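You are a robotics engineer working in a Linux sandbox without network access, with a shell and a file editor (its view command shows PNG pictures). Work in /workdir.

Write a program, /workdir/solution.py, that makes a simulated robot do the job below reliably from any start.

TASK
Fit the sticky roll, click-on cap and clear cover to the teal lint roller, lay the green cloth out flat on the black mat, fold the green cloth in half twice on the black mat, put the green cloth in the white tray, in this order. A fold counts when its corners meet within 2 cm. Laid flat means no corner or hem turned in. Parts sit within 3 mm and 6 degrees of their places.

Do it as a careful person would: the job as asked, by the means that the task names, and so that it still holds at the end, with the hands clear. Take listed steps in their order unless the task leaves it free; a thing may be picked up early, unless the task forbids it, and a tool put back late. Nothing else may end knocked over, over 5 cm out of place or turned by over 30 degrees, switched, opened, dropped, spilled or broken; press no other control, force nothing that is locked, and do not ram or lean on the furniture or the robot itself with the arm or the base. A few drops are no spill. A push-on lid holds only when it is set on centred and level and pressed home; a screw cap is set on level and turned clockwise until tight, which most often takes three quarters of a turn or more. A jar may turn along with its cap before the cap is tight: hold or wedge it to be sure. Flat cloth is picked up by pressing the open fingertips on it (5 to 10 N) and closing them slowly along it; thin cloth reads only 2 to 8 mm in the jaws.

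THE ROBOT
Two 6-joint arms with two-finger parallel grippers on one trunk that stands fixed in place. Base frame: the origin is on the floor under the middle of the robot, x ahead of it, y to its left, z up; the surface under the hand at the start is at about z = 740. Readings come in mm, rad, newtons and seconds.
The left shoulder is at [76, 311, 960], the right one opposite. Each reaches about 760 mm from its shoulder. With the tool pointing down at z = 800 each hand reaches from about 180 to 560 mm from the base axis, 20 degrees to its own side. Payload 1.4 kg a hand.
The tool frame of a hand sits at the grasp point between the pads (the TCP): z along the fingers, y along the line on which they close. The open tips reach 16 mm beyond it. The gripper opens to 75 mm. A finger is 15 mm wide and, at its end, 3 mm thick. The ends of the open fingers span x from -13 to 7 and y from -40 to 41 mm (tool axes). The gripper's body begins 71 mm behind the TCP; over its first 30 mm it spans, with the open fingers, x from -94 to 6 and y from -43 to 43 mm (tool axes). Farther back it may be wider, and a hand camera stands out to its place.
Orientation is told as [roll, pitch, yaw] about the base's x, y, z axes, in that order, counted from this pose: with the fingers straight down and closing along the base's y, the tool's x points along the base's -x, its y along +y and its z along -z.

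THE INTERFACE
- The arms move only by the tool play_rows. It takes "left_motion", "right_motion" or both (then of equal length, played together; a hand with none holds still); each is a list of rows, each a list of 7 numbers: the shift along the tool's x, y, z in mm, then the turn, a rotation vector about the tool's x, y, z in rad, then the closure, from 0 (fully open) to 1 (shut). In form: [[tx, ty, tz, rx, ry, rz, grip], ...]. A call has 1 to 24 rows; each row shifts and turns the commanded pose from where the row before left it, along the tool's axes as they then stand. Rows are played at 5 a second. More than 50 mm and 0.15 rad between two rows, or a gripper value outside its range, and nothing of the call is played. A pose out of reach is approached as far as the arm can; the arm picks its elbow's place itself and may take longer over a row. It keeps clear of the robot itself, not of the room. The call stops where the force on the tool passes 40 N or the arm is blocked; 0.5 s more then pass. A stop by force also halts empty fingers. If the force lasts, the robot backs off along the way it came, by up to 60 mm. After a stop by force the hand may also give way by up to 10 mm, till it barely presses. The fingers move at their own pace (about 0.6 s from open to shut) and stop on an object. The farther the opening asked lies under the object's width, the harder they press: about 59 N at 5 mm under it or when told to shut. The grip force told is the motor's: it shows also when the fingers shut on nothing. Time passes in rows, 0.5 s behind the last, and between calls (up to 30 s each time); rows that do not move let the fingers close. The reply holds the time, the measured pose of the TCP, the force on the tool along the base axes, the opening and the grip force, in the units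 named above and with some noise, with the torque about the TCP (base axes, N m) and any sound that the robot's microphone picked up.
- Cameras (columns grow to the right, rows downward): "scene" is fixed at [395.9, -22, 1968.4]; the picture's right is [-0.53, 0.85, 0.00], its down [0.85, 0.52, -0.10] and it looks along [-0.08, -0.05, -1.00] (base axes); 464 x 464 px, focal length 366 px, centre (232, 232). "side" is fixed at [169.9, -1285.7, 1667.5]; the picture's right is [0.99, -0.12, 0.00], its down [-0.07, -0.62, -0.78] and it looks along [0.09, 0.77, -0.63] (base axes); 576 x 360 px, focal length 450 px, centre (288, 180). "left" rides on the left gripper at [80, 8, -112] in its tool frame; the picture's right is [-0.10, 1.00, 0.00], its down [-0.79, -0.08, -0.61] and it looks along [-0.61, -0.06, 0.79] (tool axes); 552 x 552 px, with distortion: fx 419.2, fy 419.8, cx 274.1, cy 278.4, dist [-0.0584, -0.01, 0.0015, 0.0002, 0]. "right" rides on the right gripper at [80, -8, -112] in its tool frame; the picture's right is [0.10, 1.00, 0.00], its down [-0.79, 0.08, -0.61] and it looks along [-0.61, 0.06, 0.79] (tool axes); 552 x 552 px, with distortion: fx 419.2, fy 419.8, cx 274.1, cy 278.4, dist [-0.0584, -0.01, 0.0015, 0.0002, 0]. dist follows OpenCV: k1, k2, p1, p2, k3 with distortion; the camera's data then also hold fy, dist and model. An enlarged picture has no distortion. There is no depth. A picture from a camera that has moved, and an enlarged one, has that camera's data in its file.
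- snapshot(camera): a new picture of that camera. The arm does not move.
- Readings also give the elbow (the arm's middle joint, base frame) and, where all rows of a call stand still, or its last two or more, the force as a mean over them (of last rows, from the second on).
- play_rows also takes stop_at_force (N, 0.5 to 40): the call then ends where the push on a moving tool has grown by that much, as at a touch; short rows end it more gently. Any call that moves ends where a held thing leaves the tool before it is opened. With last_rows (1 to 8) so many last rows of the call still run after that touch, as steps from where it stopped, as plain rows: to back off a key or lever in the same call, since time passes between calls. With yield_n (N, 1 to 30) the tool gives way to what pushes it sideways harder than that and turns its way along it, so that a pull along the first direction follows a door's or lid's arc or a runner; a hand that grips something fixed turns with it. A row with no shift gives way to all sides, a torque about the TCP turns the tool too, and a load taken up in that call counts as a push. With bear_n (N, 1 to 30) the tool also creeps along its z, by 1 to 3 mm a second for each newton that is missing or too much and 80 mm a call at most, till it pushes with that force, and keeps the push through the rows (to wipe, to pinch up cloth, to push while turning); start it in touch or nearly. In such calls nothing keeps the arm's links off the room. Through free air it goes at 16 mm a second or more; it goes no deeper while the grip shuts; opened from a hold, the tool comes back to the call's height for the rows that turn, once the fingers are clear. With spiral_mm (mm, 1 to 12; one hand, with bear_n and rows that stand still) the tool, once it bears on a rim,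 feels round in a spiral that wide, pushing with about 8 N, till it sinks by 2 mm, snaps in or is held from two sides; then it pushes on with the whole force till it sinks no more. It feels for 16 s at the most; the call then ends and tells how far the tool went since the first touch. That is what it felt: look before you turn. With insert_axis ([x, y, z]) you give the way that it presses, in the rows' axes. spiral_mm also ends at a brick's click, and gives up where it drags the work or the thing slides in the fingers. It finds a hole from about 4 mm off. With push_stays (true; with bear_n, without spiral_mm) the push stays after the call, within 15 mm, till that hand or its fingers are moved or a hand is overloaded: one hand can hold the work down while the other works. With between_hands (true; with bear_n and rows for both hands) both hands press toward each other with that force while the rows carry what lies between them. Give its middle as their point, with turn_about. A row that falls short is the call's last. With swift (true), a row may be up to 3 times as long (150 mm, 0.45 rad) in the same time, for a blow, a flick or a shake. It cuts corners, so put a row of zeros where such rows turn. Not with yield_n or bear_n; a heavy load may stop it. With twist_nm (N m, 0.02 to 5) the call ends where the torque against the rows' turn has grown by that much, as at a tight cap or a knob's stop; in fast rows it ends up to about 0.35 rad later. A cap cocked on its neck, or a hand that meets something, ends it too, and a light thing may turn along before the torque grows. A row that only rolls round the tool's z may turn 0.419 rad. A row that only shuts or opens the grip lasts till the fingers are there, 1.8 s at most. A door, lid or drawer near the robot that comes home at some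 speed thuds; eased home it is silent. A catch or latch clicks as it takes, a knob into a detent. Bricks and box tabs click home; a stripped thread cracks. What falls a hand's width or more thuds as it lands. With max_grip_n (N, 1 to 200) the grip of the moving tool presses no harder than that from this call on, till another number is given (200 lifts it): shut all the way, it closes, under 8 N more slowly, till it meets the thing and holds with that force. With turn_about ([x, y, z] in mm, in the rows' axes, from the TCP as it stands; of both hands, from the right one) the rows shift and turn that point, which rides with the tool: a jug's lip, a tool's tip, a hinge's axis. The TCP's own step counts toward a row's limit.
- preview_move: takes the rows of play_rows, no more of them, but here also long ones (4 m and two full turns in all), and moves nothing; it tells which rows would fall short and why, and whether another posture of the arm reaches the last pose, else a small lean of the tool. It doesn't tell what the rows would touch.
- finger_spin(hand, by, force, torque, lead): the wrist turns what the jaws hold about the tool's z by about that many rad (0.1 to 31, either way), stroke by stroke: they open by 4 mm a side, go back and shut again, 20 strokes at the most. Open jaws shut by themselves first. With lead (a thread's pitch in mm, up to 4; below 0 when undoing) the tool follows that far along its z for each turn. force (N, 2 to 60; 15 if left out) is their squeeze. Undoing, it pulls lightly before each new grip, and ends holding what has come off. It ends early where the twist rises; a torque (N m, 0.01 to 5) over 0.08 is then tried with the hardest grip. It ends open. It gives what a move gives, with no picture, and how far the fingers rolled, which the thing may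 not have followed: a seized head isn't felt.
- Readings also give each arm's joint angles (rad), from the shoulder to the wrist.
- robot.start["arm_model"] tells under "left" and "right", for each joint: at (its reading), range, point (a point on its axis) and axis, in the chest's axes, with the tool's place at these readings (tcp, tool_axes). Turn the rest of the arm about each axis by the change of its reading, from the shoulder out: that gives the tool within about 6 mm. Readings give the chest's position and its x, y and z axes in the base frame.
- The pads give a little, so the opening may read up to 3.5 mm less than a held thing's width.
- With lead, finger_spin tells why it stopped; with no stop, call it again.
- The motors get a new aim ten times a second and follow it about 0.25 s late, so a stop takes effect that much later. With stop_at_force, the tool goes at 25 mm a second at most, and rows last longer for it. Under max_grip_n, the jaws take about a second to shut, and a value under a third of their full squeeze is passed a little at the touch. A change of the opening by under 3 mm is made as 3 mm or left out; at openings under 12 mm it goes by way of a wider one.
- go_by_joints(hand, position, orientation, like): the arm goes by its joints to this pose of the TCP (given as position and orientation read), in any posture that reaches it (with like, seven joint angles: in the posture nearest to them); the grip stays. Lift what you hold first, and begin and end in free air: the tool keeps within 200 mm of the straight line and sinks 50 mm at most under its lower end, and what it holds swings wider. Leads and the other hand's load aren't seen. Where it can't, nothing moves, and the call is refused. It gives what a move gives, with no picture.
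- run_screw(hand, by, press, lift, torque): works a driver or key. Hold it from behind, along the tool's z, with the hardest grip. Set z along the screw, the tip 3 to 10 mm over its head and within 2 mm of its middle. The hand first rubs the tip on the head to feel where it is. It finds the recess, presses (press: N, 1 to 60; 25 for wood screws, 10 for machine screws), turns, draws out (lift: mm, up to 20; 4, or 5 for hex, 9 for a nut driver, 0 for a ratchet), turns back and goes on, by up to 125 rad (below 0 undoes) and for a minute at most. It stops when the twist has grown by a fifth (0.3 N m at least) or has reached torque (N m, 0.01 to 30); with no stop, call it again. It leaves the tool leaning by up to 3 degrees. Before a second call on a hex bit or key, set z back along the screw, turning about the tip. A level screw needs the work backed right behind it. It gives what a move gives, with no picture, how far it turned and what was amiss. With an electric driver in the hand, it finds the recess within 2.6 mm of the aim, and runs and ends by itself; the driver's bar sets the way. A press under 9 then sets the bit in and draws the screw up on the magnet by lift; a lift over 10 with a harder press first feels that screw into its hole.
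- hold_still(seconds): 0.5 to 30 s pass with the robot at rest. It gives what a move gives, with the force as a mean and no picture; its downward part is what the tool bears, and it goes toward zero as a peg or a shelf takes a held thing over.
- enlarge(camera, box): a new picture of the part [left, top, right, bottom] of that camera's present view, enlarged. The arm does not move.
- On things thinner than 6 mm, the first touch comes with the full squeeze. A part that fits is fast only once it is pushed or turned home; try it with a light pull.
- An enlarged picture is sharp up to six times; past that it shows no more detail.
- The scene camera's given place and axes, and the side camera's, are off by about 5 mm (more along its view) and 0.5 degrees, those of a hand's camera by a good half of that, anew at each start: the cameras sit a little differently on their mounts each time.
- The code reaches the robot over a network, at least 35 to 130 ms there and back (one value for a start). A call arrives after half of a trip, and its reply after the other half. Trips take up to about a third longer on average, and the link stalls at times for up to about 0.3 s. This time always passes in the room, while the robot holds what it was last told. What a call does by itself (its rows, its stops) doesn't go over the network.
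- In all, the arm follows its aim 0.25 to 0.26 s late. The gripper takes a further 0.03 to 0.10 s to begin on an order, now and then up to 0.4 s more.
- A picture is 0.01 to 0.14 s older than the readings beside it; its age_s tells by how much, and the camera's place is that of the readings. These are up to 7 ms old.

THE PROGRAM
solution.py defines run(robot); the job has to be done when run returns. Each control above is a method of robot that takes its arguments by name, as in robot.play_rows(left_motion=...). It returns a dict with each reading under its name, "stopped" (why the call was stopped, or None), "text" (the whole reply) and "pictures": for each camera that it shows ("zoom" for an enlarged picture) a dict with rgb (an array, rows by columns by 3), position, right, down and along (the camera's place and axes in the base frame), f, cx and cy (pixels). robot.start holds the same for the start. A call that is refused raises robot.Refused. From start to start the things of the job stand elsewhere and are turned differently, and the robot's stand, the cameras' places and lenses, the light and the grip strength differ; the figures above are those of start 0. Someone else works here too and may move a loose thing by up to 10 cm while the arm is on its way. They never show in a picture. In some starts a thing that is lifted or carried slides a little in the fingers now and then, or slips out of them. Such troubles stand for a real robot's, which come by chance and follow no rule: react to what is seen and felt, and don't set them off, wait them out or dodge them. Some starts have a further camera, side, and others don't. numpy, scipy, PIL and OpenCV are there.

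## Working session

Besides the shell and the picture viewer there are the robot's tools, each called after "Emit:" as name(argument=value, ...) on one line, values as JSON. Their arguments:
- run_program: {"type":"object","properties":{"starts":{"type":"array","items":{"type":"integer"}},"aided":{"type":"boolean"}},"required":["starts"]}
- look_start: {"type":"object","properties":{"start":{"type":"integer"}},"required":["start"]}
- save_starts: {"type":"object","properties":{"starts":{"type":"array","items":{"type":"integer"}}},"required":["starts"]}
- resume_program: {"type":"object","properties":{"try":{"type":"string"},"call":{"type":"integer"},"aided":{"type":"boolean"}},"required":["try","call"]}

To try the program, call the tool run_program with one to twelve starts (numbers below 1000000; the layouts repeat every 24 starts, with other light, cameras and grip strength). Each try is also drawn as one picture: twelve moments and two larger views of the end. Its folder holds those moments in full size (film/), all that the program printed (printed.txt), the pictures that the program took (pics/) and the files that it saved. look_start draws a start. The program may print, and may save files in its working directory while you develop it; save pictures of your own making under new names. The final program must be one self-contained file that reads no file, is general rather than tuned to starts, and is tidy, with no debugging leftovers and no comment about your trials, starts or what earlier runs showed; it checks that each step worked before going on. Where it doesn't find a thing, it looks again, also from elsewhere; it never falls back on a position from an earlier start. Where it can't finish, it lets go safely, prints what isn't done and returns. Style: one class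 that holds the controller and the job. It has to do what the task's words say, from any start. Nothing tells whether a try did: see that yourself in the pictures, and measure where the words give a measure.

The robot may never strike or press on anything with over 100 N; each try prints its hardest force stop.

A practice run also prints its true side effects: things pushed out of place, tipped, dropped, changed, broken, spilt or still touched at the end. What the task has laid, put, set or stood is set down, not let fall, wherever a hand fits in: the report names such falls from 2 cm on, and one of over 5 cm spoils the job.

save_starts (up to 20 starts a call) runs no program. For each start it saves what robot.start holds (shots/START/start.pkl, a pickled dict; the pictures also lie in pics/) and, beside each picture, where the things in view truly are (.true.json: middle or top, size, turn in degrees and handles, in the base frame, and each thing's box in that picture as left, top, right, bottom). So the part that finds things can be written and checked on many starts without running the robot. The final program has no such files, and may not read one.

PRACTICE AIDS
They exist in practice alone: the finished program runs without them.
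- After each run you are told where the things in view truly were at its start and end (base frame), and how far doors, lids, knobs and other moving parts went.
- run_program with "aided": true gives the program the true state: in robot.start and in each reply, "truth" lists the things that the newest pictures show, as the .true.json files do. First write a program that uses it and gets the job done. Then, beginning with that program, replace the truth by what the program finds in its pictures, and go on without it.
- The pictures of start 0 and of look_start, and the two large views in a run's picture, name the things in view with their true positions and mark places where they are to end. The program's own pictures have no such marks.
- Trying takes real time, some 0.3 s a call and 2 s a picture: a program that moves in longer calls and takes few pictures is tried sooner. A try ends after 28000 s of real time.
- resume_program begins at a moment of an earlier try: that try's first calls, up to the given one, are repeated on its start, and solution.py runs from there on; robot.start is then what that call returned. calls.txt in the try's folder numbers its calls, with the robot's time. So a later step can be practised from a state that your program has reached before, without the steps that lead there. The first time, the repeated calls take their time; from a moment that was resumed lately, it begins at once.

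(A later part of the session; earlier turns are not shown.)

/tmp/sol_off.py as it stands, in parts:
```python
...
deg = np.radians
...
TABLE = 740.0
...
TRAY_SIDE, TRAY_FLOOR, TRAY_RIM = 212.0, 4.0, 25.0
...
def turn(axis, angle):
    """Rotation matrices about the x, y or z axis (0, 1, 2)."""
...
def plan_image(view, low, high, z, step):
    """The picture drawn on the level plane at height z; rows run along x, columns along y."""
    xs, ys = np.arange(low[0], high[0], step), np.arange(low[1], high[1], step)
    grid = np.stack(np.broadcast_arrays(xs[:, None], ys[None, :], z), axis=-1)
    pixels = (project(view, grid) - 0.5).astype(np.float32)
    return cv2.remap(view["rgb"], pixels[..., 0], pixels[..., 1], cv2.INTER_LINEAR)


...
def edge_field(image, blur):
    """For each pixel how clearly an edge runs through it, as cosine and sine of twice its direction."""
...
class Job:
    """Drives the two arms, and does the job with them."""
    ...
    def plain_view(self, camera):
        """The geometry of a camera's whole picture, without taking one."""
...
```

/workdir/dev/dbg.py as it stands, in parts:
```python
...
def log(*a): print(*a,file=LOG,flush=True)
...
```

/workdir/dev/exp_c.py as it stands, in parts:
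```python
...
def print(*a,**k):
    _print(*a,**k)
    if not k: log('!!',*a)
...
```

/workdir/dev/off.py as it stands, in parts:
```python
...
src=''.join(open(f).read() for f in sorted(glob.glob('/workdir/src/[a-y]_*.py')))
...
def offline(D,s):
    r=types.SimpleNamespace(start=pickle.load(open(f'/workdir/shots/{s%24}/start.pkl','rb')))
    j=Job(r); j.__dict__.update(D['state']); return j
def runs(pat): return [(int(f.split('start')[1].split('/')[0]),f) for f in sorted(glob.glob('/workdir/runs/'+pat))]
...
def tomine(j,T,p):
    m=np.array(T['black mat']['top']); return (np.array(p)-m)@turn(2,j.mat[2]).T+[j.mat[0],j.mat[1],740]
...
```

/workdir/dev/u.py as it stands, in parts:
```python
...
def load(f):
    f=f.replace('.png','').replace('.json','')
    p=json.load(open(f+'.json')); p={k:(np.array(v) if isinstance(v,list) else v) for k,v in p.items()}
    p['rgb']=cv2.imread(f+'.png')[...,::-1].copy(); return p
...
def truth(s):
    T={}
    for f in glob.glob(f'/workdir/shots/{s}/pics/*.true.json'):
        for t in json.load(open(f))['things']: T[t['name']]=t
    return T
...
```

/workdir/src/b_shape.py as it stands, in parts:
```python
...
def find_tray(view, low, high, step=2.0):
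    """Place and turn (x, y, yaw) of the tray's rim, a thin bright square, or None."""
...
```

```bash
cd /workdir && cat src/d_roller.py
```

```text
    # ------------------------------------------------------------ finding the parts

    def group(self, name):
        """A part with whatever is fitted to it, as [(name, height)]."""
        return [(name, 0.0)] + [(part, SEATS[part]) for part in self.fitted if name == "roller"]

    def note(self, name, place):
        """Remember where a part stands, and keep clear of it."""
        self.places[name] = place
        self.obstacles[name] = [(place[0], place[1], radius, TABLE + foot + top) for part, foot in self.group(name)
                                for (radius, top, _), above in zip(PROFILES[part], PROFILES[part][1:])
                                if above[0] < radius]

    def forget(self, name):
        self.places.pop(name, None)
        self.obstacles.pop(name, None)

    def measure(self, view, name, place, reach, bare=False):
        """The place of an upright part near a given one, and the share of its outline that is seen there.

        Of a `bare` roller only its own edges count, as the parts on it have some play.
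        """
        group = self.group(name)[:1 if bare else None]
        blockers = [(part, standing(spot, height)) for other, spot in dict(self.places, **{name: place}).items()
                    for part, height in self.group(other) if (part, height) not in group]
        if self.held:
            blockers.append((self.held, self.held_pose()))
        spread = np.array([5, 5, 0.7 if view["camera"] == "scene" else 2.5, 0.004, 0.004, 0, 0])
        steps, top = np.arange(-reach, reach + 1.0, 1.5), 0.9 * part_height(name)
        pose, share = fit_body(view, group, standing(on_table(place)), spread, [(0, steps), (1, steps)], top, blockers)
        return pose[:3, 3] + top * (pose[:3, 2] - UP), share

    def find(self, view, name, low, high):
        """Look for an upright part in a region of the table, and note it if it is there."""
        for spot in spot_standing(view, name, low, high):
            place, share = self.measure(view, name, spot, 6.0)
            if 0.3 < share < 0.65:
                closer = self.look(view["camera"], around(place, 50.0, 0.0, part_height(name)))
                place, share = self.measure(closer, name, place, 3.0)
            if share > 0.5:
                self.note(name, place)
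                return True
        return False

    def watch(self, hand, target):
        """Take a hand to where its camera sees a point from above; returns whether there is such a place."""
        mount = self.given_mount[hand]
        yaws, tilts, distances = np.meshgrid(deg(np.arange(-40, 41, 20)), deg([-15, 0, 15, 30]), [330, 400, 470])
        turned = tool_pose(np.zeros(3), bearing(hand, target) + yaws.ravel(), tilts.ravel())
        cameras = turned @ mount
        sight = unit(cameras[:, :3, 2] - 0.3 * cameras[:, :3, 1])
        poses = shifted(turned, target - sight * distances.reshape(-1, 1) - cameras[:, :3, 3])
        joints = self.joints_for(hand, poses)
        usable = (self.joint_room(joints) > 0.08) & (self.clearance(hand, joints) > 30.0) & (poses[:, 2, 3] > TABLE + 215)
        if usable.any():
            self.travel(hand, poses[np.where(usable, np.abs(yaws + tilts).ravel(), np.inf).argmin()])
        return usable.any()

    def survey(self):
        """Find the parts that stand on the table, and the cloth. Returns the names of missing parts."""
        self.park()
        missing = [name for name in PROFILES if name not in self.fitted and name != self.held]
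        middle, low, high = self.mat[:2], self.mat[:2] + TABLE_LOW, self.mat[:2] + TABLE_HIGH
        for index, offset in enumerate(([90, 480], [0, 0], [90, -330])):
            if missing or index == 0:
                view = self.look("scene", around(middle + offset, 310.0, 0.0, 100.0))
                if index == 0:
                    self.note_cloth(view)
                missing = [name for name in missing if not self.find(view, name, low, high)]
        guesses = [self.places[name][:2] for name in missing if name in self.places]
        for target in guesses + [middle + offset for offset in ([150, 350], [100, 560], [-60, 700], [50, 100])]:
            if missing and self.watch("left", np.append(target, TABLE + 40.0)):
                view = self.look("left")
                missing = [name for name in missing if not self.find(view, name, target - 220.0, target + 220.0)]
        for name in missing:
            self.forget(name)
        return missing

    # ------------------------------------------------------------ handling the parts

    def held_pose(self):
        return self.pose("left") @ np.linalg.inv(self.hold)

    @staticmethod
    def jaw_width(name):
        return min(OPENING, GRIPS[name][0] + 26.0)

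    def ways(self, name, place, holds, stages=((0.0, 0.0), (30.0, 0.0)), ignore=()):
        """For each hold the best yaw, and its merit, to take a part through stages (height, twist) over a place.

        The hand comes to and leaves the first stage along its fingers. A merit of zero is no way.
        """
        swings = deg(np.arange(-75, 76, 15))
        yaws = bearing("left", place) + swings
        poses = [standing(place, height, yaws + twist)[:, None] @ holds for height, twist in stages]
        joints = self.joints_for("left", np.array(poses + [backed(poses[0], way) for way in (30.0, 60.0, 90.0)]))
        room = self.joint_room(joints).min(axis=0)
        gap = self.clearance("left", joints, (name, "table", "arm") + ignore, self.jaw_width(name), np.zeros((0, 4)))
        gap = gap.min(axis=0)
        merit = np.minimum(gap, 20.0) / 20.0 + np.minimum(room, 0.25) / 0.25 + 1.0 - np.abs(swings)[:, None] / 2.0
        merit *= (gap > 6.0) & (room > 0.04)
        return yaws[merit.argmax(axis=0)], merit.max(axis=0)

    def take(self, name, hold, yaw):
        """Pick up an upright part."""
        self.set_grip("left", self.jaw_width(name), rows=2, max_grip_n=200)
        place = self.places[name]
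        self.travel("left", backed(standing(place, 0.0, yaw) @ hold, 90.0), margin=20.0)
        place, share = self.measure(self.look("left", around(place, 60.0, 0.0, part_height(name))), name, place, 12.0)
        if share < 0.4:
            raise Trouble("the %s is no longer where it was" % name)
        grasp = standing(place, 0.0, yaw) @ hold
        if self.glide("left", backed(grasp, 45.0), grasp, speed=90.0):
            raise Trouble("the hand met something on its way to the %s" % name)
        self.settle("left", grasp, 1.5 if name == "cap" else 3.0)
        self.set_grip("left", 0.0, rows=1, max_grip_n=GENTLE_GRIP)
        self.set_grip("left", 0.0, rows=2)
        if abs(self.width("left") + 1.0 - GRIPS[name][0]) > 4.0:
            raise Trouble("the fingers missed the %s" % name)
        tool = self.pose("left")
        ahead = unit(np.cross(tool[:3, 1], UP))
        away = tool[:3, 3] - place
        self.adopt_hold(name, tool_pose([away @ ahead, 0.0, away[2]], 0.0, np.arctan2(tool[:3, 2] @ ahead, -tool[2, 2])))
        self.forget(name)
        self.glide("left", shifted(self.goal_pose("left"), 30.0 * UP), speed=90.0)
        self.check_held()

    def adopt_hold(self, name, hold):
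        self.held, self.hold = name, hold
        spheres = part_spheres(name)
        self.load["left"] = np.column_stack([transform(np.linalg.inv(hold), spheres[:, :3]), spheres[:, 3]])

    def check_held(self):
        if self.width("left") < 5.0:
            name, self.held, self.load["left"] = self.held, None, np.zeros((0, 4))
            raise Trouble("the %s slipped out of the fingers" % name)

    def inspect_held(self, view):
        """See how the part sits in the fingers."""
        self.check_held()
        name, guess = self.held, view["tool"] @ np.linalg.inv(self.hold)
        spread = np.array([1.2, 0.5, 1.2, 0.008, 0.03 if name == "cap" else 0.012, 0.0, 0.012 * (name in ("roll", "cover"))])
        slides = [(0, np.arange(-9, 10, 1.5)), (2, np.arange(-24, 7, 1.5)), (4, deg(np.arange(-16, 17, 2)))]
        (pose, share), (slid, slid_share) = (fit_body(dict(view, mask=0 * view["mask"]), [(name, 0.0)], guess, spread, search,
                                                      self.hold[2, 3]) for search in ((), slides))
        if max(share, slid_share) > 0.35:
            self.adopt_hold(name, np.linalg.inv(slid if slid_share > share + 0.12 else pose) @ view["tool"])

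    def let_go(self):
        """Open the fingers and draw them back from the part."""
        width = self.jaw_width(self.held) if self.held else OPENING
        self.set_grip("left", self.width("left") + 4.0, rows=2, max_grip_n=200)
        self.set_grip("left", width, rows=2)
        self.held, self.load["left"] = None, np.zeros((0, 4))
        self.glide("left", backed(self.goal_pose("left"), 80.0), speed=100.0)

    def set_down(self, spots):
        """Stand the held part at the first of these places that the hand can reach."""
        name = self.held
        for spot in spots:
            (yaw,), (merit,) = self.ways(name, spot, self.hold[None])
            if merit > 0:
                self.travel("left", standing(spot, 30.0, yaw) @ self.hold, margin=20.0)
                self.inspect_held(self.look("left"))
                self.glide("left", *[standing(spot, height, yaw) @ self.hold for height in (15.0, -3.0)], speed=50.0)
                self.check_held()
                self.note(name, on_table(self.held_pose()[:3, 3]))
                self.let_go()
                return
        raise Trouble("there is no room to set the %s down" % name)

    def spots(self, name):
        """Free places for a part, best first: well off the mat for the roller, on the mat for the others."""
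        grid = np.mgrid[-180:300:20, -100:790:20].reshape(2, -1).T
        places = on_table(self.mat[:2] + grid)
        merit = self.spot_merit(name, places)
        return places[np.argsort(-merit)[:min(40, np.sum(merit > 0))]]

    def spot_merit(self, name, places):
        columns = np.array([column for other, columns in self.obstacles.items() if other != name for column in columns])
        gap = np.min(np.linalg.norm(places[:, None, :2] - columns[:, :2], axis=2) - columns[:, 2], axis=1)
        reach = np.linalg.norm((places - arm_base("left"))[:, :2], axis=1)
        off_mat = places[:, 1] - self.mat[1] - MAT_SIZE[1] / 2
        scene = self.plain_view("scene")
        seen = in_sight(np.zeros(scene["rgb"].shape[:2]), project(scene, places + 190.0 * UP))
        merit = 300.0 + np.minimum(gap, 140.0) - np.abs(reach - 435.0) + 25.0 * seen - 0.05 * np.abs(off_mat)
        return merit * (gap > 65.0) * (np.abs(reach - 440.0) < 80.0) * (off_mat > 220.0 if name == "roller" else off_mat < 0.0)

    def move(self, name, depth=0):
        """Carry a part to a free place, or else one that is in its way."""
        holds, place = nominal_holds(name), self.places[name]
        others = [other for other in self.places if other != name and len(self.group(other)) == 1]
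        for ignore in [(), ("cloth",)] + [("cloth", other) for other in others] + [("cloth", *others)]:
            yaws, merits = self.ways(name, place, holds, ignore=ignore)
            if merits.max() > 0 and len(ignore) < 2:
                best = np.argmax((merits - 0.05 * np.abs(np.arange(len(holds)) - 3)) * (merits > 0))
                self.take(name, holds[best], yaws[best])
                return self.set_down(self.spots(name))
            if merits.max() > 0 and depth < 2:
                return self.move(min(ignore[1:], key=lambda other: np.linalg.norm(self.places[other] - place)), depth + 1)
        raise Trouble("the %s is out of reach" % name)

    # ------------------------------------------------------------ the lint roller

    @staticmethod
    def descent(name):
        """Heights and twists by which a part goes on: fine steps down to its entry, then long ones."""
        heights = np.arange(206.0, max(SEATS[name], 161.0), -3.5)
        rest = heights[-1] - SEATS[name]
        heights = np.append(heights, np.linspace(heights[-1], SEATS[name] - 1.5, int(rest / 22) + 2)[1:])
        return list(zip(heights, deg(2.0) * (np.arange(len(heights)) - 8)))

    def sight(self, yaw):
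        """Hold the part where the roller's top shows beside or under it, and measure both in one picture."""
        place, small = self.places["roller"], self.held == "cap"
        offsets = [[-10.0, 0.0, 235.0]] if small else [[-45.0, side, 206.0] for side in (70.0, -70.0)]
        poses = np.array([standing(place + turn(2, yaw) @ offset, 0.0, yaw) @ self.hold for offset in offsets])
        joints = self.joints_for("left", poses)
        merits = np.minimum(self.clearance("left", joints), 30.0) / 300.0 + self.joint_room(joints)
        self.travel("left", poses[merits.argmax()], margin=20.0)
        view = self.look("left", np.vstack([around(place, 30.0, 50.0, 190.0),
                                            around(self.held_pose()[:3, 3], 30.0, 200.0, 240.0 + part_height(self.held))]))
        self.inspect_held(view)
        place, share = self.measure(view, "roller", place, 12.0, bare=small)
        if share < 0.4:
            raise Trouble("the roller is no longer where it was")
        self.note("roller", place)

    def lower_on(self, yaw):
        """Twist the held part down onto the roller; returns whether it got to its seat.

        The twist keeps every joint moving one way, so that friction leaves a steady error to steer against.
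        """
        stages = [standing(self.places["roller"], height, yaw + twist) for height, twist in self.descent(self.held)]
        self.glide("left", shifted(stages[0], 6.0 * UP) @ self.hold, speed=100.0)
        bias = np.zeros(3)
        for stage in stages:
            stopped = self.step("left", shifted(stage @ self.hold, bias))
            self.check_held()
            miss = self.held_pose()[:3, 3] - stage[:3, 3]
            if stopped or miss[2] > 6.0:
                self.glide("left", stages[0] @ self.hold, speed=60.0)
                return False
            bias[:2] -= 0.6 * np.clip(miss[:2], -2.5, 2.5)
        return True

    def press_home(self, forces):
        """Push the held part down, harder each time, till it is heard to snap."""
        self.set_grip("left", 0.0, rows=2, max_grip_n=FIRM_GRIP)
        self.goal["left"], pushing, snapped = self.true_joints("left"), 0.0, False
        for force in forces:
            stopped = self.push_down("left", np.linspace(pushing, force, 3)[1:])
            pushing, snapped = 0.0 if stopped else force, "heard" in self.reading["text"]
            if stopped or snapped:
                break
        self.push_down("left", np.linspace(pushing, 0.0, 4)[1:])
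        return snapped

    def height_on_roller(self, name):
        """How far above its seat the hand's camera sees a part on the roller, or None if it isn't there."""
        view = self.look("left", around(self.places["roller"], 45.0, 0.0, 230.0))
        under = self.group("roller")
        self.fitted.append(name)
        place = self.measure(view, "roller", self.places["roller"], 6.0)[0]
        self.fitted.pop()
        pose, share = fit_body(view, [(name, 0.0)], standing(place, SEATS[name]), np.array([0.7, 0.7, 3, 0.01, 0.01, 0, 0]),
                               [(2, np.arange(-2.0, 112.0))], blockers=[(part, standing(place, height)) for part, height in under])
        return pose[2, 3] - place[2] - SEATS[name] if share > 0.4 else None

    def fit(self, name):
        """Take a part and fit it to the roller, or first bring it to where that can be done."""
        holds, stages = nominal_holds(name)[:9], self.descent(name)
        yaws, merits = self.ways(name, self.places["roller"], holds, [stages[-1], stages[0]], ("roller",))
        pick_yaws, pick_merits = self.ways(name, self.places[name], holds)
        total = (merits + pick_merits - 0.08 * np.abs(np.arange(len(holds)) - 3)) * (merits * pick_merits > 0)
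        if merits.max() == 0:
            raise Trouble("the roller is out of reach")
        if total.max() == 0:
            return self.move(name)
        best = total.argmax()
        self.take(name, holds[best], pick_yaws[best])
        for _ in range(4):
            self.sight(yaws[best])
            (yaw,), (merit,) = self.ways(name, self.places["roller"], self.hold[None], [stages[-1], stages[0]], ("roller",))
            if merit == 0:
                raise Trouble("the %s has turned too far in the fingers" % name)
            if self.lower_on(yaw):
                break
        else:
            raise Trouble("the %s would not go on" % name)
        snapped = self.press_home([9.0, 14.0, 19.0, 24.0] if name == "cap" else [5.0])
        self.let_go()
        rise = self.height_on_roller(name)
        if rise is None or rise > 2.5:
            raise Trouble("the %s is not on its seat" % name)
        self.fitted.append(name)
        self.note("roller", self.places["roller"])

    def withdraw(self):
        """After trouble, draw the left hand back from whatever it is at."""
        if self.held and self.width("left") > 5.0:
            return
        self.held = None
        self.load["left"] = np.zeros((0, 4))
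        if self.clearance("left", self.goal["left"]) < 10.0:
            self.let_go()

    def assemble(self):
        """Fit roll, cap and cover to the roller, in this order."""
        for _ in range(16):
            todo = [name for name in SEATS if name not in self.fitted]
            if not todo:
                return
            try:
                missing = self.survey()
                if self.held:
                    self.set_down(self.spots(self.held))
                elif missing:
                    raise Trouble("the %s is not to be seen" % missing[0])
                elif not self.fitted and self.spot_merit("roller", self.places["roller"][None])[0] == 0:
                    self.move("roller")
                else:
                    self.fit(todo[0])
            except Trouble as trouble:
                print("Trouble:", trouble)
                self.withdraw()
        raise Trouble("the lint roller could not be put together")

    def note_cloth(self, view):
        """Keep clear of the cloth, which may be heaped up toward its middle."""
        low, step = self.mat[:2] + TABLE_LOW, 5.0
        plan = plan_image(view, low, self.mat[:2] + TABLE_HIGH, TABLE + 10.0, step)
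        patches = blobs(tinted(plan, view["cast"], "cloth"), 100)
        if patches:
            inward = step * ndimage.distance_transform_edt(np.any(patches, axis=0))[::5, ::5]
            self.obstacles["cloth"] = [(*(low + 5 * step * index), 15.0, TABLE + min(20.0 + 1.2 * inward[tuple(index)], 70.0))
                                       for index in np.argwhere(inward > 0)]

    def prepare(self):
        """Find the mat and calibrate arms and cameras."""
        self.obstacles = {"unseen": [(550.0, 0.0, 900.0, TABLE + 195.0)]}
        for hand in HANDS:
            self.take_up(hand)
        self.park()
        self.mat = self.find_mat(self.look("scene"))
        if self.mat is None:
            raise Trouble("the mat is not to be seen")
        if not self.survey():
            del self.obstacles["unseen"]
        self.calibrate()
        self.obstacles.pop("unseen", None)
```

```bash
cd /workdir && ls dev runs && cat dev/dbg.py dev/tr_cl.py dev/tr_asm.py dev/e1.py dev/e2.py dev/folds.py dev/cl_view.py dev/dry.py
```

```text
dev:
cal1.py
cal2.py
cal3.py
cal4.py
cal5.py
cal6.npy
cal6.py
cal7.py
cl_view.py
clk.py
clkit.py
const.py
dbg.py
dry.py
e1.py
e2.py
exp_a.py
exp_asm1.py
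exp_c.py
exp_cal.py
exp_cal2.py
exp_cl1.py
exp_cl2.py
exp_data.py
exp_id.py
exp_trim.py
exp_zone.py
fing.py
fit1.py
folds.py
id.py
kin.py
lag.py
m0.png
m1.png
mont.py
o1.py
o2.py
off.py
old_e_cloth.py
ov.py
sv.py
t.png
tile.py
tr.py
tr_asm.py
tr_cl.py
u.py
x.py

runs:
003_start0
004_start0
005_start22
005_start3
006_start22
006_start3
007_start3
008_start0
008_start1
009_start0
009_start1
010_start0
010_start1
011_start0
011_start1
012_start0
013_start0
014_start26
014_start27
014_start30
014_start31
014_start33
014_start34
014_start36
014_start39
014_start40
014_start42
014_start44
014_start45
015_start0
015_start1
016_start0
017_start0
017_start1
018_start0
018_start1
019_start10
019_start2
019_start4
019_start5
019_start7
019_start8
020_start0
021_start0
022_start0
023_start0
024_start0
025_start0
026_start0
027_start0
028_start1
028_start5
029_start1


# ---- development only
import pickle, time, traceback
np.set_printoptions(precision=1, suppress=True, linewidth=200)
class Spy:
    def __init__(s, robot): s.r=robot; s.start=robot.start; s.Refused=robot.Refused; s.n=0; s.truth=robot.start.get('truth'); s.T={t['name']:t for t in s.truth or []}
    def __getattr__(s, name):
        def call(**k):
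            s.n+=1
            try: r=getattr(s.r,name)(**k)
            except s.Refused as e: log(f'  #{s.n} {name} REFUSED',e); raise
            for t in r.get('truth') or []: s.T[t['name']]=t
            odd=[l for l in r['text'].split('\n') if not l.startswith(('stops so far','left_','right_','chest','time','taken','left joints allow','right joints allow')) and 'f, cx and cy' not in l]
            if odd: log(f'  #{s.n} {name} t={r.get("time")}:',' | '.join(odd)[:330])
            return r
        return call
def dump(name,x): pickle.dump(x,open(name+'.pkl','wb'))
def slim(v): return {k:x for k,x in v.items()}
def state(j): return {k:v for k,v in j.__dict__.items() if k not in ('robot','reading','lens')}
def true_obstacles(j):
    T=j.robot.T; o={}
    for n,r,top in [('teal lint roller',34,925),('sticky roll',24,840),('clear cover',28,860),('click-on cap',21,753),('green cloth',120,810)]:
        if n in T: o[n]=[(*T[n]['centre'][:2],r,top)]
    return o
def checkpoint(j,tag,**extra):
    lens={k:dict(v,rgb=v['rgb'].shape) for k,v in j.lens.items()}
    dump('ck_'+tag,dict(state=state(j),lens=lens,n=j.robot.n,T=j.robot.T,extra=extra,reading={k:v for k,v in j.reading.items() if k!='pictures'})); tag.startswith("see") or log("checkpoint",tag,"at call",j.robot.n)
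def restore(robot):
    import base64,zlib
    C=pickle.loads(zlib.decompress(base64.b64decode(RESUME))); j=Job.__new__(Job); j.__dict__.update(C['state']); j.robot=Spy(robot); j.robot.n=C['n']; j.robot.T={**C['T'],**j.robot.T}; j.reading=C['reading']
    j.lens={k:dict(v,rgb=np.zeros(v['rgb'],np.uint8)) for k,v in C['lens'].items()}; j.extra=C['extra']; j.stack=[]; [j.__dict__.setdefault(k,v) for k,v in dict(tray=None,eye=None,tried=[]).items()]; return j
def begin(robot):
    if RESUME: return restore(robot)
    j=Job(Spy(robot)); j.prepare(); checkpoint(j,'cal'); return j
def mine(j,p):
    m=np.array(j.robot.T['black mat']['top']); return (np.array(p)-m)@turn(2,j.mat[2]).T+[j.mat[0],j.mat[1],740]
NAMES={'roller':'teal lint roller','roll':'sticky roll','cap':'click-on cap','cover':'clear cover','cloth':'green cloth'}
VIEWS=[]; T0=time.time(); LOG=open('log.txt','w')
def log(*a): print(*a,file=LOG,flush=True)
def trace(name,post=None):
    f=getattr(Job,name)
    def g(self,*a,**k):
        self.stack=getattr(self,'stack',[])+[name]
        try: r=f(self,*a,**k)
        finally: self.stack=self.stack[:-1]
        if post: post(self,r,*a,**k)
        return r
    setattr(Job,name,g)
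def keep(j,v,*a):
    if 'calibrate' in j.stack: return
    v['tag']=f"{j.robot.n} {'/'.join(j.stack[-2:])}"; VIEWS.append(dict(v,truth=dict(j.robot.T),held=j.held,hold=j.hold,fitted=list(j.fitted),places=dict(j.places),width=j.width('left')))
def say(j,*a): log(f"#{j.robot.n} t={j.reading['time']:.0f} r={time.time()-T0:.0f}",*a)
trace('look',keep); trace('calibrate')
def guarded(f):
    def run(robot):
        j=None
        try: j=begin(robot); f(j)
        except Exception: traceback.print_exc(limit=-3); log(traceback.format_exc())
        if j: dump('data',dict(state=state(j),v=VIEWS))
    return run
def tipof(j,h): return fingertips(j.pose(h))
def ori(j,h): P=j.pose(h); return np.degrees([direction(-P[:3,0]),np.arccos(-P[2,2])]).round().astype(int).tolist()
def ii(x): return np.round(x).astype(int).tolist()
def cl(j):
    t=j.robot.T.get('green cloth')
    return '' if t is None or 'black mat' not in j.robot.T else f"{ii(mine(j,t['own_corners']))} open {t['lies_open']} top {t['top_z']:.0f}"
def side(j,tag,p,half=60):
    if 'side' not in j.lens: return
    L=j.lens['side']; u=project(dict(pose=camera_pose(L),f=L['f'],centre=np.array([L['cx'],L['cy']])),np.array(p,float))
    r=j.robot.enlarge(camera='side',box=[int(u[0]-half*1.6),int(u[1]-half),int(u[0]+half*1.6),int(u[1]+half)]); VIEWS.append(dict(camera='side',rgb=r['pictures']['zoom']['rgb'],tag=f'{j.robot.n} {tag}'))
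def save_data(j): dump('data',dict(state=state(j),v=VIEWS))
def seen(j,o):
    VIEWS.pop(-2); c,m=quadrangle(o,j.eye); say(j,f'SEE A={area(o)/1e3:.1f} sides {ii(side_lengths(c))} stray {m:.1f}',cl(j)); save_data(j)
    checkpoint(j,'see%d'%j.robot.n)
def pinched(j,r,p,*a,**k):
    say(j,' pinch',j.stack[-1:],[(h[0],j.width(h),ii(tipof(j,h)),ori(j,h)) for h in p],cl(j))
    [v for v in VIEWS if v['camera']=='scene'][-1].setdefault('marks',[]).extend(fingertips(j.pose_at(h,q[0])) for h,q in p.items())
trace('see_cloth',seen); trace('pinch',pinched)
trace('carry',lambda j,r,p,a,b,s: say(j,'  carry',b,[(j.width(h),ii(tipof(j,h))) for h in p],cl(j)) if 'spread' not in j.stack or b in (7,11) else 0)
trace('farthest_cloth',lambda j,r,h,*a: say(j,'  farthest',h,r))
trace('release',lambda j,r,*a: say(j,' released',cl(j)))
trace('see_tray',lambda j,r: say(j,'tray',j.tray[:2]-j.mat[:2],np.degrees(j.tray[2])))
trace('land',lambda j,r,p,t: say(j,' targets',{h:ii(x) for h,x in t.items()}))
trace('put_cloth_down',lambda j,r: say(j,'PUT DOWN'))
for n in ('draw_out','lay_out'): trace(n)
trace('spread',lambda j,r: (say(j,'FLAT',ii(r)),checkpoint(j,'flat',c=r)))
trace('first_fold',lambda j,r,*a: (say(j,'FOLD1',ii(side_lengths(r))),checkpoint(j,'f1',c=r)))
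trace('second_fold',lambda j,r,*a: (say(j,'FOLD2',ii(side_lengths(r))),checkpoint(j,'f2',c=r)))
trace('stow',lambda j,r,*a: say(j,'STOWED'))
_print=print
def print(*a,**k):
    _print(*a,**k)
    if not k: log('!!',*a)
def terr(j,n,p):
    t=j.robot.T.get(NAMES[n]); return '' if t is None else np.array(p[:2])-mine(j,t['centre'])[:2]
def holdinfo(H): return f"hold u,y,v {H[:3,3]} tilt {np.degrees(np.arctan2(H[0,2],-H[2,2])):.1f} roll {np.degrees(H[2,1]):.1f}"
trace('measure',lambda j,r,v,n,*a,**k: say(j,'measure',v['camera'],n,r[0],round(r[1],2),terr(j,n,r[0])) if v['camera']!='scene' or r[1]<.6 else 0)
trace('survey',lambda j,r: say(j,'survey missing',r,{k:p.round() for k,p in j.places.items()}))
trace('take',lambda j,r,n,*a: say(j,'took',n,j.width('left'),holdinfo(j.hold)))
trace('inspect_held',lambda j,r,*a: say(j,'inspect',holdinfo(j.hold)))
trace('step',lambda j,r,*a: log('     ',j.held_pose()[:3,3]-j.places['roller'],j.force('left')) if 'lower_on' in j.stack else 0)
trace('push_down',lambda j,r,h,f: say(j,' push',f[-1],j.held_pose()[:3,3]-j.places['roller'],j.force('left'),j.width('left')) if j.held else 0)
trace('lower_on',lambda j,r,*a: say(j,'lower_on',r)); trace('sight'); trace('set_down',lambda j,r,*a: say(j,'set down'))
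trace('height_on_roller',lambda j,r,n: say(j,'height',n,r,j.robot.T.get(NAMES[n]),j.robot.T.get(NAMES['roller'],{}).get('centre')))
trace('withdraw',lambda j,r: say(j,'withdraw'))
trace('fit',lambda j,r,n: checkpoint(j,n))
@guarded
def run(j):
    j.assemble(); checkpoint(j,'asm'); j.tidy_cloth(); j.park()
def true_sq(j):
    c=mine(j,j.robot.T['green cloth']['own_corners'])[:,:2]; return c[np.argsort((direction(c-c.mean(0))-np.pi/2)%(2*np.pi))]
def trial(j,h,p,inward,slope,force,opening=40,tilt=10):
    yaw=direction(inward)+SIDE[h]*np.pi/2 if abs(inward[1])>.7 else -SIDE[h]*np.pi/2
    if abs(yaw)>2: yaw=wrapped(yaw+np.pi)
    lean=Rotation.from_rotvec(np.cross(UP,np.append(-inward*slope,0))).as_matrix(); pose=tip_pose(np.append(p,742),lean@tool_pose(np.zeros(3),yaw,deg(tilt))[:3,:3])
    c0=true_sq(j); j.set_grips([h],[opening],max_grip_n=200); j.touch_down({h:pose},force); t0=tipof(j,h); s0=j.pose(h)[2,1]*np.sign(j.pose(h)[:2,1]@inward); f=j.force(h)[2]
    j.set_grips([h],[0.],max_grip_n=50); w=j.width(h); t1=tipof(j,h); s1=j.pose(h)[2,1]*np.sign(j.pose(h)[:2,1]@inward); c1=true_sq(j); top=j.robot.T['green cloth']['top_z']
    j.follow({h:j.line_path(h,[shifted(pose,14*UP)])},80.); w2=j.width(h)
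    j.set_grips([h],[opening]); j.follow({h:j.line_path(h,[shifted(pose,45*UP)])},120.)
    return f"w {w} {w2} top {top:.0f} F {f:.0f} z {t0[2]:.1f} off {(t0[:2]-p)@inward:.1f} hand {(t1-t0)[:2]@inward:.0f} drag {((c1-c0)@inward).round().astype(int).tolist()} slope {s0:.3f} {s1:.3f}"
@guarded
def run(j):
    j.obstacles.pop('cloth',None); k=0
    for h in HANDS:
        for inset,slope,force in itertools.product((14,28),(-.045,0,.045),(7,12)):
            c=true_sq(j); a,b=(c[0],c[3]) if h=='left' else (c[1],c[2]); inward=unit(b-a)[::-1]*[1,-1]*SIDE[h]
            p=a+unit(b-a)*(45+(k*5%12)*17)+inward*(inset-2); k+=1
            say(j,h,inset,slope,force,trial(j,h,p,inward,slope,force))
        j.park()
    j.see_cloth()
"""fold statistics from logs. usage: folds.py pattern"""
import sys,glob,re,ast,numpy as np
def corners(l):
    m=re.search(r'(\[\[[-\d, \[\]]+\]\]) open',l); return np.array(ast.literal_eval(m.group(1)),float)
for f in sorted(glob.glob('/workdir/runs/'+sys.argv[1]+'/log.txt')):
    L=open(f).read().split('\n'); mode=None
    for k,l in enumerate(L):
        m=re.search(r"pinch \['(first_fold|second_fold|stow)'\] (\[.*?\)\]) ",l)
        if m: mode=m.group(1); g=ast.literal_eval(m.group(2)); c1=corners(l); c0=last
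        if ' SEE ' in l and 'open' in l:
            c=corners(l); info=re.search(r'A=.*stray [\d.]+',l).group(0); verdict=L[k+1][-24:] if '!!' in L[k+1] else 'ok'
            if mode=='first_fold':
                o=np.argsort(c0[:,0]); n=o[:2][np.argsort(-c0[o[:2],1])]; r=o[2:][np.argsort(-c0[o[2:],1])]
                print(f[14:-8],l.split()[0],'F1 up-low',(c[r]-c[n]).astype(int).tolist(),'w',[(x[1],x[3]) for x in g],'drag',(c1[n]-c0[n])[:,:2].astype(int).tolist(),info,verdict)
            elif mode:
                d=c[:,None]-c; o=np.argsort(c0[:,1]) if mode=='second_fold' else np.arange(4)
                print(f[14:-8],l.split()[0],'F2' if mode=='second_fold' else 'ST','2D %.0f 3D %.0f'%(np.linalg.norm(d[...,:2],axis=2).max(),np.linalg.norm(d,axis=2).max()),(c[o]-[*c[:,:2].mean(0),740]).round().astype(int).tolist(),'w',g[0][1],info,verdict)
            mode=None; last=c
from off import *
def area_y(j,v): return at_height(v,np.array([232.,232.]),742)[1]-j.mat[1]
def plan_of(j,v,low=None,size=(520,760),step=1.5,T=None):
    low=j.mat[:2]+[-260,-300 if area_y(j,v)>-300 else -520] if low is None else low
    p=np.clip(plan_image(v,low,low+size,742,step)*1.3,0,255).astype(np.uint8)
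    px=lambda q:((np.asarray(q)[...,:2]-low)/step)[...,::-1]
    return p,px
def draw(j,v,**k):
    p,px=plan_of(j,v,**k); o=cloth_outline(v,j.mat[:2]+TABLE_LOW,j.mat[:2]+TABLE_HIGH); txt=v['tag']
    if o is not None:
        mark(p,px(o[::6]),(255,255,255),0); idx=sharp_points(o,deg(25)); txt+=f' A={area(o)/1e3:.1f}'
        for i in idx: mark(p,px(o[i]),(0,255,255),2)
    if 'green cloth' in v.get('truth',{}):
        t=v['truth']['green cloth']; txt+=f" open {t['lies_open']}"
        for c in tomine(j,v['truth'],t['own_corners']): mark(p,px(c),(255,0,0) if c[2]<744 else (255,160,0),2)
    for q in v.get('marks',[]): mark(p,px(q),(255,0,255),3)
    p=p[::-1,::-1].copy(); H,W=p.shape[:2]
    if o is not None:
        for i in idx:
            u=px(o[i]); cv2.putText(p,f'{np.degrees(bends(o,4,16)[i]):.0f}/{np.degrees(bends(o,4,50)[i]):.0f}',(int(W-u[0])+3,int(H-u[1])-3),0,.35,(0,255,255))
    cv2.putText(p,txt,(4,14),0,.45,(255,255,0)); return p
if __name__=='__main__':
    ims=[]
    for s,f in runs(sys.argv[1]+'/data.pkl'):
        D=pickle.load(open(f,'rb')); j=offline(D,s)
        for v in D['v']:
            if len(sys.argv)>3 and not any(a in v['tag'] for a in sys.argv[3:]): continue
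            if v['camera']=='scene' and 'pose' in v: v.setdefault('cast',np.zeros(2)); ims.append(draw(j,v))
            else: im=v['rgb'] if 'pose' not in v else v['rgb'][::-1,::-1]; im=cv2.resize(np.clip(im*1.3,0,255).astype(np.uint8),(347,347) if "pose" in v else (507,317),interpolation=cv2.INTER_AREA); cv2.putText(im,v['tag'],(4,14),0,.45,(255,255,0)); ims.append(im)
    tile('dev/t.png',ims,int(sys.argv[2]))
"""Kinematic dry run of solution.py from its embedded checkpoint; scene pictures come from a stored view. usage: dry.py run tag"""
import sys,os,pickle,types,time,numpy as np
os.makedirs('/tmp/dry',exist_ok=True)
D=pickle.load(open(f'/workdir/runs/{sys.argv[1]}/data.pkl','rb')); V=[v for v in D['v'] if any(v['tag'].startswith(a) for a in sys.argv[2:])]
os.chdir('/tmp/dry'); S=types.ModuleType('s'); exec(compile(open('/workdir/solution.py').read(),'/workdir/solution.py','exec'),S.__dict__)
import base64,zlib
C=pickle.loads(zlib.decompress(base64.b64decode(S.RESUME)))
class R:
    Refused=ValueError
    def __init__(s): s.start=dict(C['reading']); s.r=dict(C['reading']); s.P={h:S.forward(h,C['state']['aim'][h]) for h in S.HANDS}
    def play_rows(s,**k):
        for h in S.HANDS:
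            rows=k.get(h+'_motion')
            if rows is None: continue
            assert 0<len(rows)<=24
            for r in rows:
                assert np.linalg.norm(r[:3])<=50 and np.linalg.norm(r[3:6])<=.15 and 0<=r[6]<=1,r
                s.P[h]=s.P[h]@S.small_pose(np.array(r[:6]))
            s.r[h+'_position']=s.P[h][:3,3]; s.r[h+'_orientation']=S.Rotation.from_matrix(s.P[h][:3,:3]@S.TOOL_DOWN).as_euler('xyz'); s.r[h+'_gripper_width']=max(3,75*(1-r[6])); n=len(rows)
        s.r['time']+=.2*n+.5; return dict(s.r,stopped=None,text='time')
    def go_by_joints(s,**k): return dict(s.r,stopped=None,text='time')
    hold_still=go_by_joints
    def enlarge(s,**k): return dict(s.r,stopped=None,text='time',pictures=dict(zoom=dict(rgb=V[0]['rgb'])))
cnt=[0]
def look(j,cam,pts=None):
    v=dict(V[min(cnt[0]//2,len(V)-1)]); cnt[0]+=cam=='scene'; S.VIEWS.append(v); return v
S.Job.look=look; t=time.time(); S.run(R()); print(open('log.txt').read(),'cpu',time.time()-t)
```

```bash
cd /workdir && cat dev/off.py dev/tile.py; echo ----; cat dev/x.py; echo ----; ls shots | head -40; cat runs/028_start5/log.txt | tail -42 | cut -c1-260
```

```text
import sys,glob,pickle,types,time
from u import tile,save
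src=''.join(open(f).read() for f in sorted(glob.glob('/workdir/src/[a-y]_*.py')))
open('/tmp/sol_off.py','w').write(src); exec(compile(src,'/tmp/sol_off.py','exec'))
np.set_printoptions(precision=2,suppress=True,linewidth=200)
def offline(D,s):
    r=types.SimpleNamespace(start=pickle.load(open(f'/workdir/shots/{s%24}/start.pkl','rb')))
    j=Job(r); j.__dict__.update(D['state']); return j
def runs(pat): return [(int(f.split('start')[1].split('/')[0]),f) for f in sorted(glob.glob('/workdir/runs/'+pat))]
def mark(im,px,c,r=1,k=1):
    for q in np.reshape(px,(-1,2)):
        if np.isfinite(q).all() and abs(q).max()<5000: cv2.circle(im,(int(q[0]*k),int(q[1]*k)),r,c,-1)
NAMES={'roller':'teal lint roller','roll':'sticky roll','cap':'click-on cap','cover':'clear cover'}
def tomine(j,T,p):
    m=np.array(T['black mat']['top']); return (np.array(p)-m)@turn(2,j.mat[2]).T+[j.mat[0],j.mat[1],740]
def overlay(v,items,k=1,gain=1.4):
    im=cv2.resize(np.clip(v['rgb']*gain,0,255).astype(np.uint8),None,fx=k,fy=k)
    for g,p,*b in items: mark(im,project(v,transform(p,seen_outline(v,g,p,*b)[0])),(255,0,0),1,k)
    return im if v['camera']=='scene' else im[::-1,::-1].copy()
import sys, cv2, numpy as np
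# usage: tile.py out cols height files...
out=sys.argv[1]; cols=int(sys.argv[2]); H=int(sys.argv[3]); fs=sys.argv[4:]
ims=[]
for f in fs:
    im=cv2.imread(f)
    s=H/im.shape[0]
    im=cv2.resize(im,None,fx=s,fy=s,interpolation=cv2.INTER_AREA if s<1 else cv2.INTER_CUBIC)
    p=f.split('/')
    cv2.putText(im,(p[-3].split('_')[-1]+' ' if len(p)>2 else '')+p[-1][:-4],(3,14),0,0.45,(0,255,255),1)
    ims.append(im)
W=max(i.shape[1] for i in ims)
rows=(len(ims)+cols-1)//cols
M=np.zeros((rows*H,cols*W,3),np.uint8)
for k,i in enumerate(ims):
    r,c=divmod(k,cols); M[r*H:r*H+i.shape[0],c*W:c*W+i.shape[1]]=i[:H]
cv2.imwrite(out,M)
----
from off import *
from u import truth
exec(src[src.index('def find_tray'):src.index('def fold_arc')].replace('return best[1]','return best'))
for s in range(0,24,1):
    st=pickle.load(open(f'/workdir/shots/{s}/start.pkl','rb')); j=Job(types.SimpleNamespace(start=st)); v=j.plain_view('scene'); T=truth(s); m=np.array(T['black mat']['top'][:2])
    t=time.time(); q,r=find_tray(v,np.array([170.,-800]),(700,-100)); print(s,'%.2f'%q,None if r is None else ((r[:2]-m-[-90,-380]).round().astype(int).tolist(),round(np.degrees(r[2]))),end=' | ')
print(time.time()-t)
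for s,f in runs('028*/data.pkl'):
    D=pickle.load(open(f,'rb')); j=offline(D,s)
    V=[v for v in D['v'] if 'see_tray' in v['tag']][-2:]+[D['v'][-1]]; T=V[0]['truth']; tt=tomine(j,T,T['cloth tray']['top'])[:2]
    for v in V: q,a=find_tray(v,np.array([170.,-800]),(700,-100)); print(s,q,a is not None and a[:2]-tt, find_tray(v,np.array([170.,-200]),(900,500))[0])
----
0
1
10
11
12
13
14
15
16
17
18
19
2
20
21
22
23
3
4
5
6
7
8
9
#195 t=335 r=400  released [[412, 35, 742], [422, -235, 742], [371, 24, 742], [394, 204, 743]] open 0.71 top 769
#198 t=339 r=406 SEE A=69.6 sides [212, 420, 425, 191] stray 107.0 [[412, 35, 742], [422, -235, 742], [371, 24, 742], [394, 204, 743]] open 0.71 top 769
#205 t=362 r=441  pinch ['lay_out'] [('l', 3.2, [285, 47, 740], [-63, 4]), ('r', 3.6, [425, -211, 742], [118, 4])] [[412, 33, 742], [432, -223, 749], [368, 25, 742], [378, 198, 744]] open 0.66 top 769
#208 t=375 r=472   carry 11 [(3.2, [266, 11, 746]), (3.2, [266, -278, 746])] [[541, -214, 742], [265, -291, 754], [326, 2, 742], [435, 40, 742]] open 0.77 top 767
#210 t=378 r=477  released [[542, -214, 742], [249, -292, 742], [327, 2, 742], [435, 40, 742]] open 0.78 top 766
#214 t=393 r=496 SEE A=77.3 sides [327, 290, 304, 208] stray 18.7 [[542, -214, 742], [249, -292, 742], [327, 2, 742], [435, 40, 742]] open 0.78 top 766
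#221 t=410 r=514  pinch ['lay_out'] [('l', 2.8, [444, 14, 739], [-72, 4]), ('r', 3.2, [510, -207, 742], [107, 25])] [[514, -219, 742], [249, -293, 742], [329, 3, 742], [439, 41, 742]] open 0.74 top 768
#224 t=422 r=540   carry 11 [(2.8, [264, -21, 745]), (3.2, [268, -246, 747])] [[270, -259, 746], [555, -266, 745], [547, 53, 750], [252, 30, 778]] open 0.93 top 778
#226 t=425 r=545  released [[245, -260, 755], [555, -266, 745], [547, 53, 750], [236, 42, 758]] open 0.99 top 758
#230 t=432 r=551 SEE A=98.1 sides [309, 313, 317, 315] stray 4.0 [[245, -260, 755], [555, -266, 745], [547, 53, 750], [236, 42, 758]] open 0.99 top 758
#237 t=449 r=571  pinch ['lay_out'] [('l', 2.4, [526, 37, 741], [-88, 21]), ('r', 2.4, [528, -249, 741], [92, 5])] [[251, -264, 755], [528, -258, 754], [525, 44, 754], [243, 47, 759]] open 0.93 top 759
#240 t=461 r=599   carry 11 [(2.4, [267, 8, 748]), (2.0, [265, -275, 746])] [[551, -310, 742], [265, -283, 759], [268, 13, 763], [570, 8, 742]] open 0.97 top 763
#242 t=464 r=604  released [[551, -310, 742], [241, -290, 748], [254, 18, 747], [571, 8, 742]] open 1.0 top 751
#246 t=471 r=609 SEE A=98.4 sides [309, 312, 320, 315] stray 4.7 [[551, -310, 742], [241, -290, 748], [254, 18, 747], [571, 8, 742]] open 1.0 top 751
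#246 t=471 r=609 FLAT [[258, 17], [242, -291], [554, -311], [573, 9]]
checkpoint flat at call 246
#253 t=484 r=621  pinch ['first_fold'] [('l', 3.2, [547, -8, 741], [-77, 33]), ('r', 3.2, [528, -297, 741], [87, 5])] [[528, -310, 742], [244, -293, 748], [262, 24, 744], [545, -1, 742]] open 0.97 top 756
#254 t=488 r=630   carry 4 [(2.8, [331, -1, 795]), (3.2, [317, -279, 794])] [[317, -291, 794], [250, -295, 748], [263, 22, 744], [334, 7, 797]] open 0.52 top 811
#255 t=488 r=631   farthest left [261.7  19.8]
#256 t=488 r=632   farthest right [ 249.1 -292.3]
#257 t=490 r=637   carry 5 [(2.8, [300, -4, 757]), (3.2, [286, -276, 749])] [[286, -289, 749], [249, -295, 748], [261, 20, 745], [304, 4, 759]] open 0.52 top 772
#263 t=496 r=648  released [[257, -292, 760], [248, -297, 747], [256, 20, 745], [268, 18, 757]] open 0.52 top 762
#263 t=496 r=648  targets {'left': [294, -1], 'right': [283, -280]}
#267 t=503 r=653 SEE A=49.6 sides [315, 157, 320, 156] stray 2.9 [[257, -292, 760], [248, -297, 747], [256, 20, 745], [268, 18, 757]] open 0.52 top 762
#267 t=503 r=653 FOLD1 [314, 157, 319, 156]
checkpoint f1 at call 267
#273 t=519 r=670  pinch ['second_fold'] [('r', 6.0, [324, -5, 742], [0, 9])] [[257, -285, 760], [247, -290, 746], [274, 16, 756], [277, 18, 768]] open 0.49 top 770
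#274 t=523 r=683   carry 4 [(5.6, [320, -215, 796])] [[255, -279, 760], [245, -283, 746], [271, -192, 813], [275, -193, 827]] open 0.26 top 827
#275 t=523 r=684   farthest right [ 401.2 -295.2]
#276 t=525 r=690   carry 5 [(5.6, [324, -243, 756])] [[255, -281, 759], [246, -286, 746], [273, -224, 776], [278, -225, 789]] open 0.25 top 789
#280 t=530 r=701  released [[246, -284, 750], [244, -288, 745], [255, -282, 760], [257, -295, 750]] open 0.26 top 779
#280 t=530 r=701  targets {'right': [320, -246]}
#283 t=533 r=704 SEE A=24.9 sides [162, 155, 156, 159] stray 7.3 [[246, -284, 750], [244, -288, 745], [255, -282, 760], [257, -295, 750]] open 0.26 top 779
#283 t=533 r=704 FOLD2 [161, 155, 155, 159]
checkpoint f2 at call 283
#285 t=533 r=711 tray [ -79.2 -365.2] 0.0
#291 t=553 r=732  pinch ['stow'] [('r', 8.8, [267, -274, 741], [45, 4])] [[254, -284, 769], [245, -290, 755], [259, -286, 775], [262, -292, 761]] open 0.2 top 785
#293 t=559 r=748   carry 4 [(8.4, [418, -498, 980])] [[402, -508, 1006], [395, -514, 992], [407, -509, 1013], [411, -516, 999]] open 0.14 top 1013
#294 t=563 r=760   carry 8 [(8.4, [293, -638, 754])] [[280, -647, 781], [271, -654, 768], [285, -648, 788], [287, -655, 773]] open 0.2 top 788
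#296 t=566 r=768  released [[274, -652, 759], [268, -658, 746], [276, -647, 761], [279, -658, 760]] open 0.25 top 780
#299 t=571 r=773 SEE A=24.0 sides [155, 147, 158, 161] stray 6.5 [[274, -652, 759], [268, -658, 746], [276, -647, 761], [279, -658, 760]] open 0.25 top 780
#299 t=571 r=773 STOWED
```

```bash
cd /workdir && python3 - <<'E'
s=open('src/b_shape.py').read()
a,b=s.index('def find_tray'),s.index('def fold_arc')
s=s[:a]+'''def find_tray(view, low, high, step, shine):
    """Place and turn (x, y, yaw) of the tray, or None: a square of edges along a thin bright rim.

    `shine` is the weight of the rim, which shows well only in an enlarged picture.
    """
    plan = plan_image(view, low, high, TABLE + TRAY_RIM, step)
    field, grey = edge_field(plan, 1.5), np.log(plan.astype(np.float32).mean(axis=2) + 12.0)
    bright = np.tanh((cv2.GaussianBlur(grey, (0, 0), 1.0 / step) - cv2.medianBlur(grey, 5)) / 0.04)
    grid, best = np.moveaxis(np.mgrid[-144:145:step, -144:145:step], 0, -1), (0.15, None)
    for yaw in deg(np.arange(-44, 46, 2)):
        scores = []
        for facing in yaw + np.arange(4) * np.pi / 2:
            across, along = np.moveaxis(grid @ turn(2, facing)[:2, :2], -1, 0)
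            rim = np.exp(-((across - TRAY_SIDE / 2) / (1.25 * step)) ** 2) * (np.abs(along) < 0.42 * TRAY_SIDE)
            signs = shine * bright + (1.0 - shine) * field @ [-np.cos(2 * facing), np.sin(2 * facing)]
            scores.append(cv2.filter2D(np.float32(signs), -1, np.float32(rim / rim.sum()), borderType=cv2.BORDER_CONSTANT))
        score = (np.mean(scores, axis=0) + np.min(scores, axis=0)) / 2
        if score.max() > best[0]:
            best = score.max(), np.append(low + step * np.array(np.unravel_index(score.argmax(), score.shape)), yaw)
    return best[1]


'''+s[b:]
open('src/b_shape.py','w').write(s)
E
cat > dev/x.py <<'E'
from off import *
from u import truth
exec(src[src.index('def find_tray'):src.index('def fold_arc')].replace('return best[1]','return best'))
for sh in (0.,.3):
  for s in range(0,24,1):
    st=pickle.load(open(f'/workdir/shots/{s}/start.pkl','rb')); j=Job(types.SimpleNamespace(start=st)); v=j.plain_view('scene'); T=truth(s); m=np.array(T['black mat']['top'][:2])
    t=time.time(); q,r=find_tray(v,np.array([170.,-900]),(760,100),4.,sh); print(s,'%.2f'%q,None if r is None else ((r[:2]-m-[-90,-380]).round().astype(int).tolist(),round(np.degrees(r[2]))),end=' | ')
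  print(time.time()-t)
for s,f in runs('028*/data.pkl'):
    D=pickle.load(open(f,'rb')); j=offline(D,s)
    V=[v for v in D['v'] if 'see_tray' in v['tag']][-2:]+[D['v'][-1]]; T=V[0]['truth']; tt=tomine(j,T,T['cloth tray']['top'])[:2]
    for v in V:
      for sh in (.7,1.): q,a=find_tray(v,tt-130,tt+130,2.,sh); print(s,sh,q,a is not None and (a[:2]-tt,np.degrees(a[2])), find_tray(v,np.array([170.,-200]),(900,500),4.,0.3)[0])
E
python3 dev/x.py
```

```text
0 0.72 ([17, 21], 0) | 1 0.82 ([1, -5], 0) | 2 0.85 ([5, -3], 0) | 3 0.79 ([9, 19], 0) | 4 0.84 ([1, 23], 0) | 5 0.84 ([7, 17], 0) | 6 0.84 ([5, 15], 0) | 7 0.79 ([7, 5], 0) | 8 0.75 ([3, 13], 2) | 9 0.80 ([35, 23], 0) | 10 0.75 ([7, 5], 0) | 11 0.81 ([19, 17], 0) | 12 0.80 ([11, -3], -2) | 13 0.78 ([21, 15], 0) | 14 0.77 ([-7, 23], -2) | 15 0.78 ([-1, 13], 0) | 16 0.84 ([5, 23], 0) | 17 0.76 ([-5, 21], 0) | 18 0.79 ([1, -1], 0) | 19 0.80 ([-5, 5], -2) | 20 0.84 ([5, 5], 0) | 21 0.82 ([17, 25], 0) | 22 0.71 ([-7, 13], -4) | 23 0.80 ([-5, -1], 0) | 3.040086507797241
0 0.46 ([25, 5], 0) | 1 0.55 ([-3, -13], 0) | 2 0.59 ([9, -15], 0) | 3 0.53 ([-3, 35], 0) | 4 0.59 ([-3, 27], 0) | 5 0.55 ([19, 33], -2) | 6 0.60 ([1, 11], 0) | 7 0.51 ([23, 17], -2) | 8 0.48 ([15, 1], 0) | 9 0.57 ([39, 35], 0) | 10 0.52 ([19, 21], -2) | 11 0.57 ([19, 17], 0) | 12 0.53 ([15, -23], 0) | 13 0.55 ([29, 3], 0) | 14 0.55 ([-11, 27], 0) | 15 0.55 ([-5, 17], 0) | 16 0.59 ([9, 23], 0) | 17 0.53 ([11, 25], -2) | 18 0.54 ([-3, -1], 0) | 19 0.54 ([-5, -3], 0) | 20 0.60 ([1, 21], 0) | 21 0.58 ([21, 37], 0) | 22 0.48 ([-11, 33], 0) | 23 0.52 ([11, 11], -2) | 3.323765516281128
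1 0.7 0.3631299 (array([ 0., -2.]), np.float64(0.0)) 0.29305834
1 1.0 0.22093111 (array([-2., -2.]), np.float64(0.0)) 0.29305834
1 0.7 0.57265896 (array([0., 2.]), np.float64(0.0)) 0.15
1 1.0 0.43428218 (array([0., 0.]), np.float64(0.0)) 0.15
1 0.7 0.6640112 (array([0., 0.]), np.float64(0.0)) 0.15
1 1.0 0.602028 (array([0., 0.]), np.float64(0.0)) 0.15
5 0.7 0.3476248 (array([ 0., -2.]), np.float64(0.0)) 0.20905352
5 1.0 0.19256464 (array([-2., -2.]), np.float64(0.0)) 0.20905352
5 0.7 0.48646635 (array([0., 0.]), np.float64(0.0)) 0.15
5 1.0 0.30742854 (array([0., 0.]), np.float64(0.0)) 0.15
5 0.7 0.47292238 (array([0., 0.]), np.float64(0.0)) 0.15
5 1.0 0.32179567 (array([0., 0.]), np.float64(0.0)) 0.15
```

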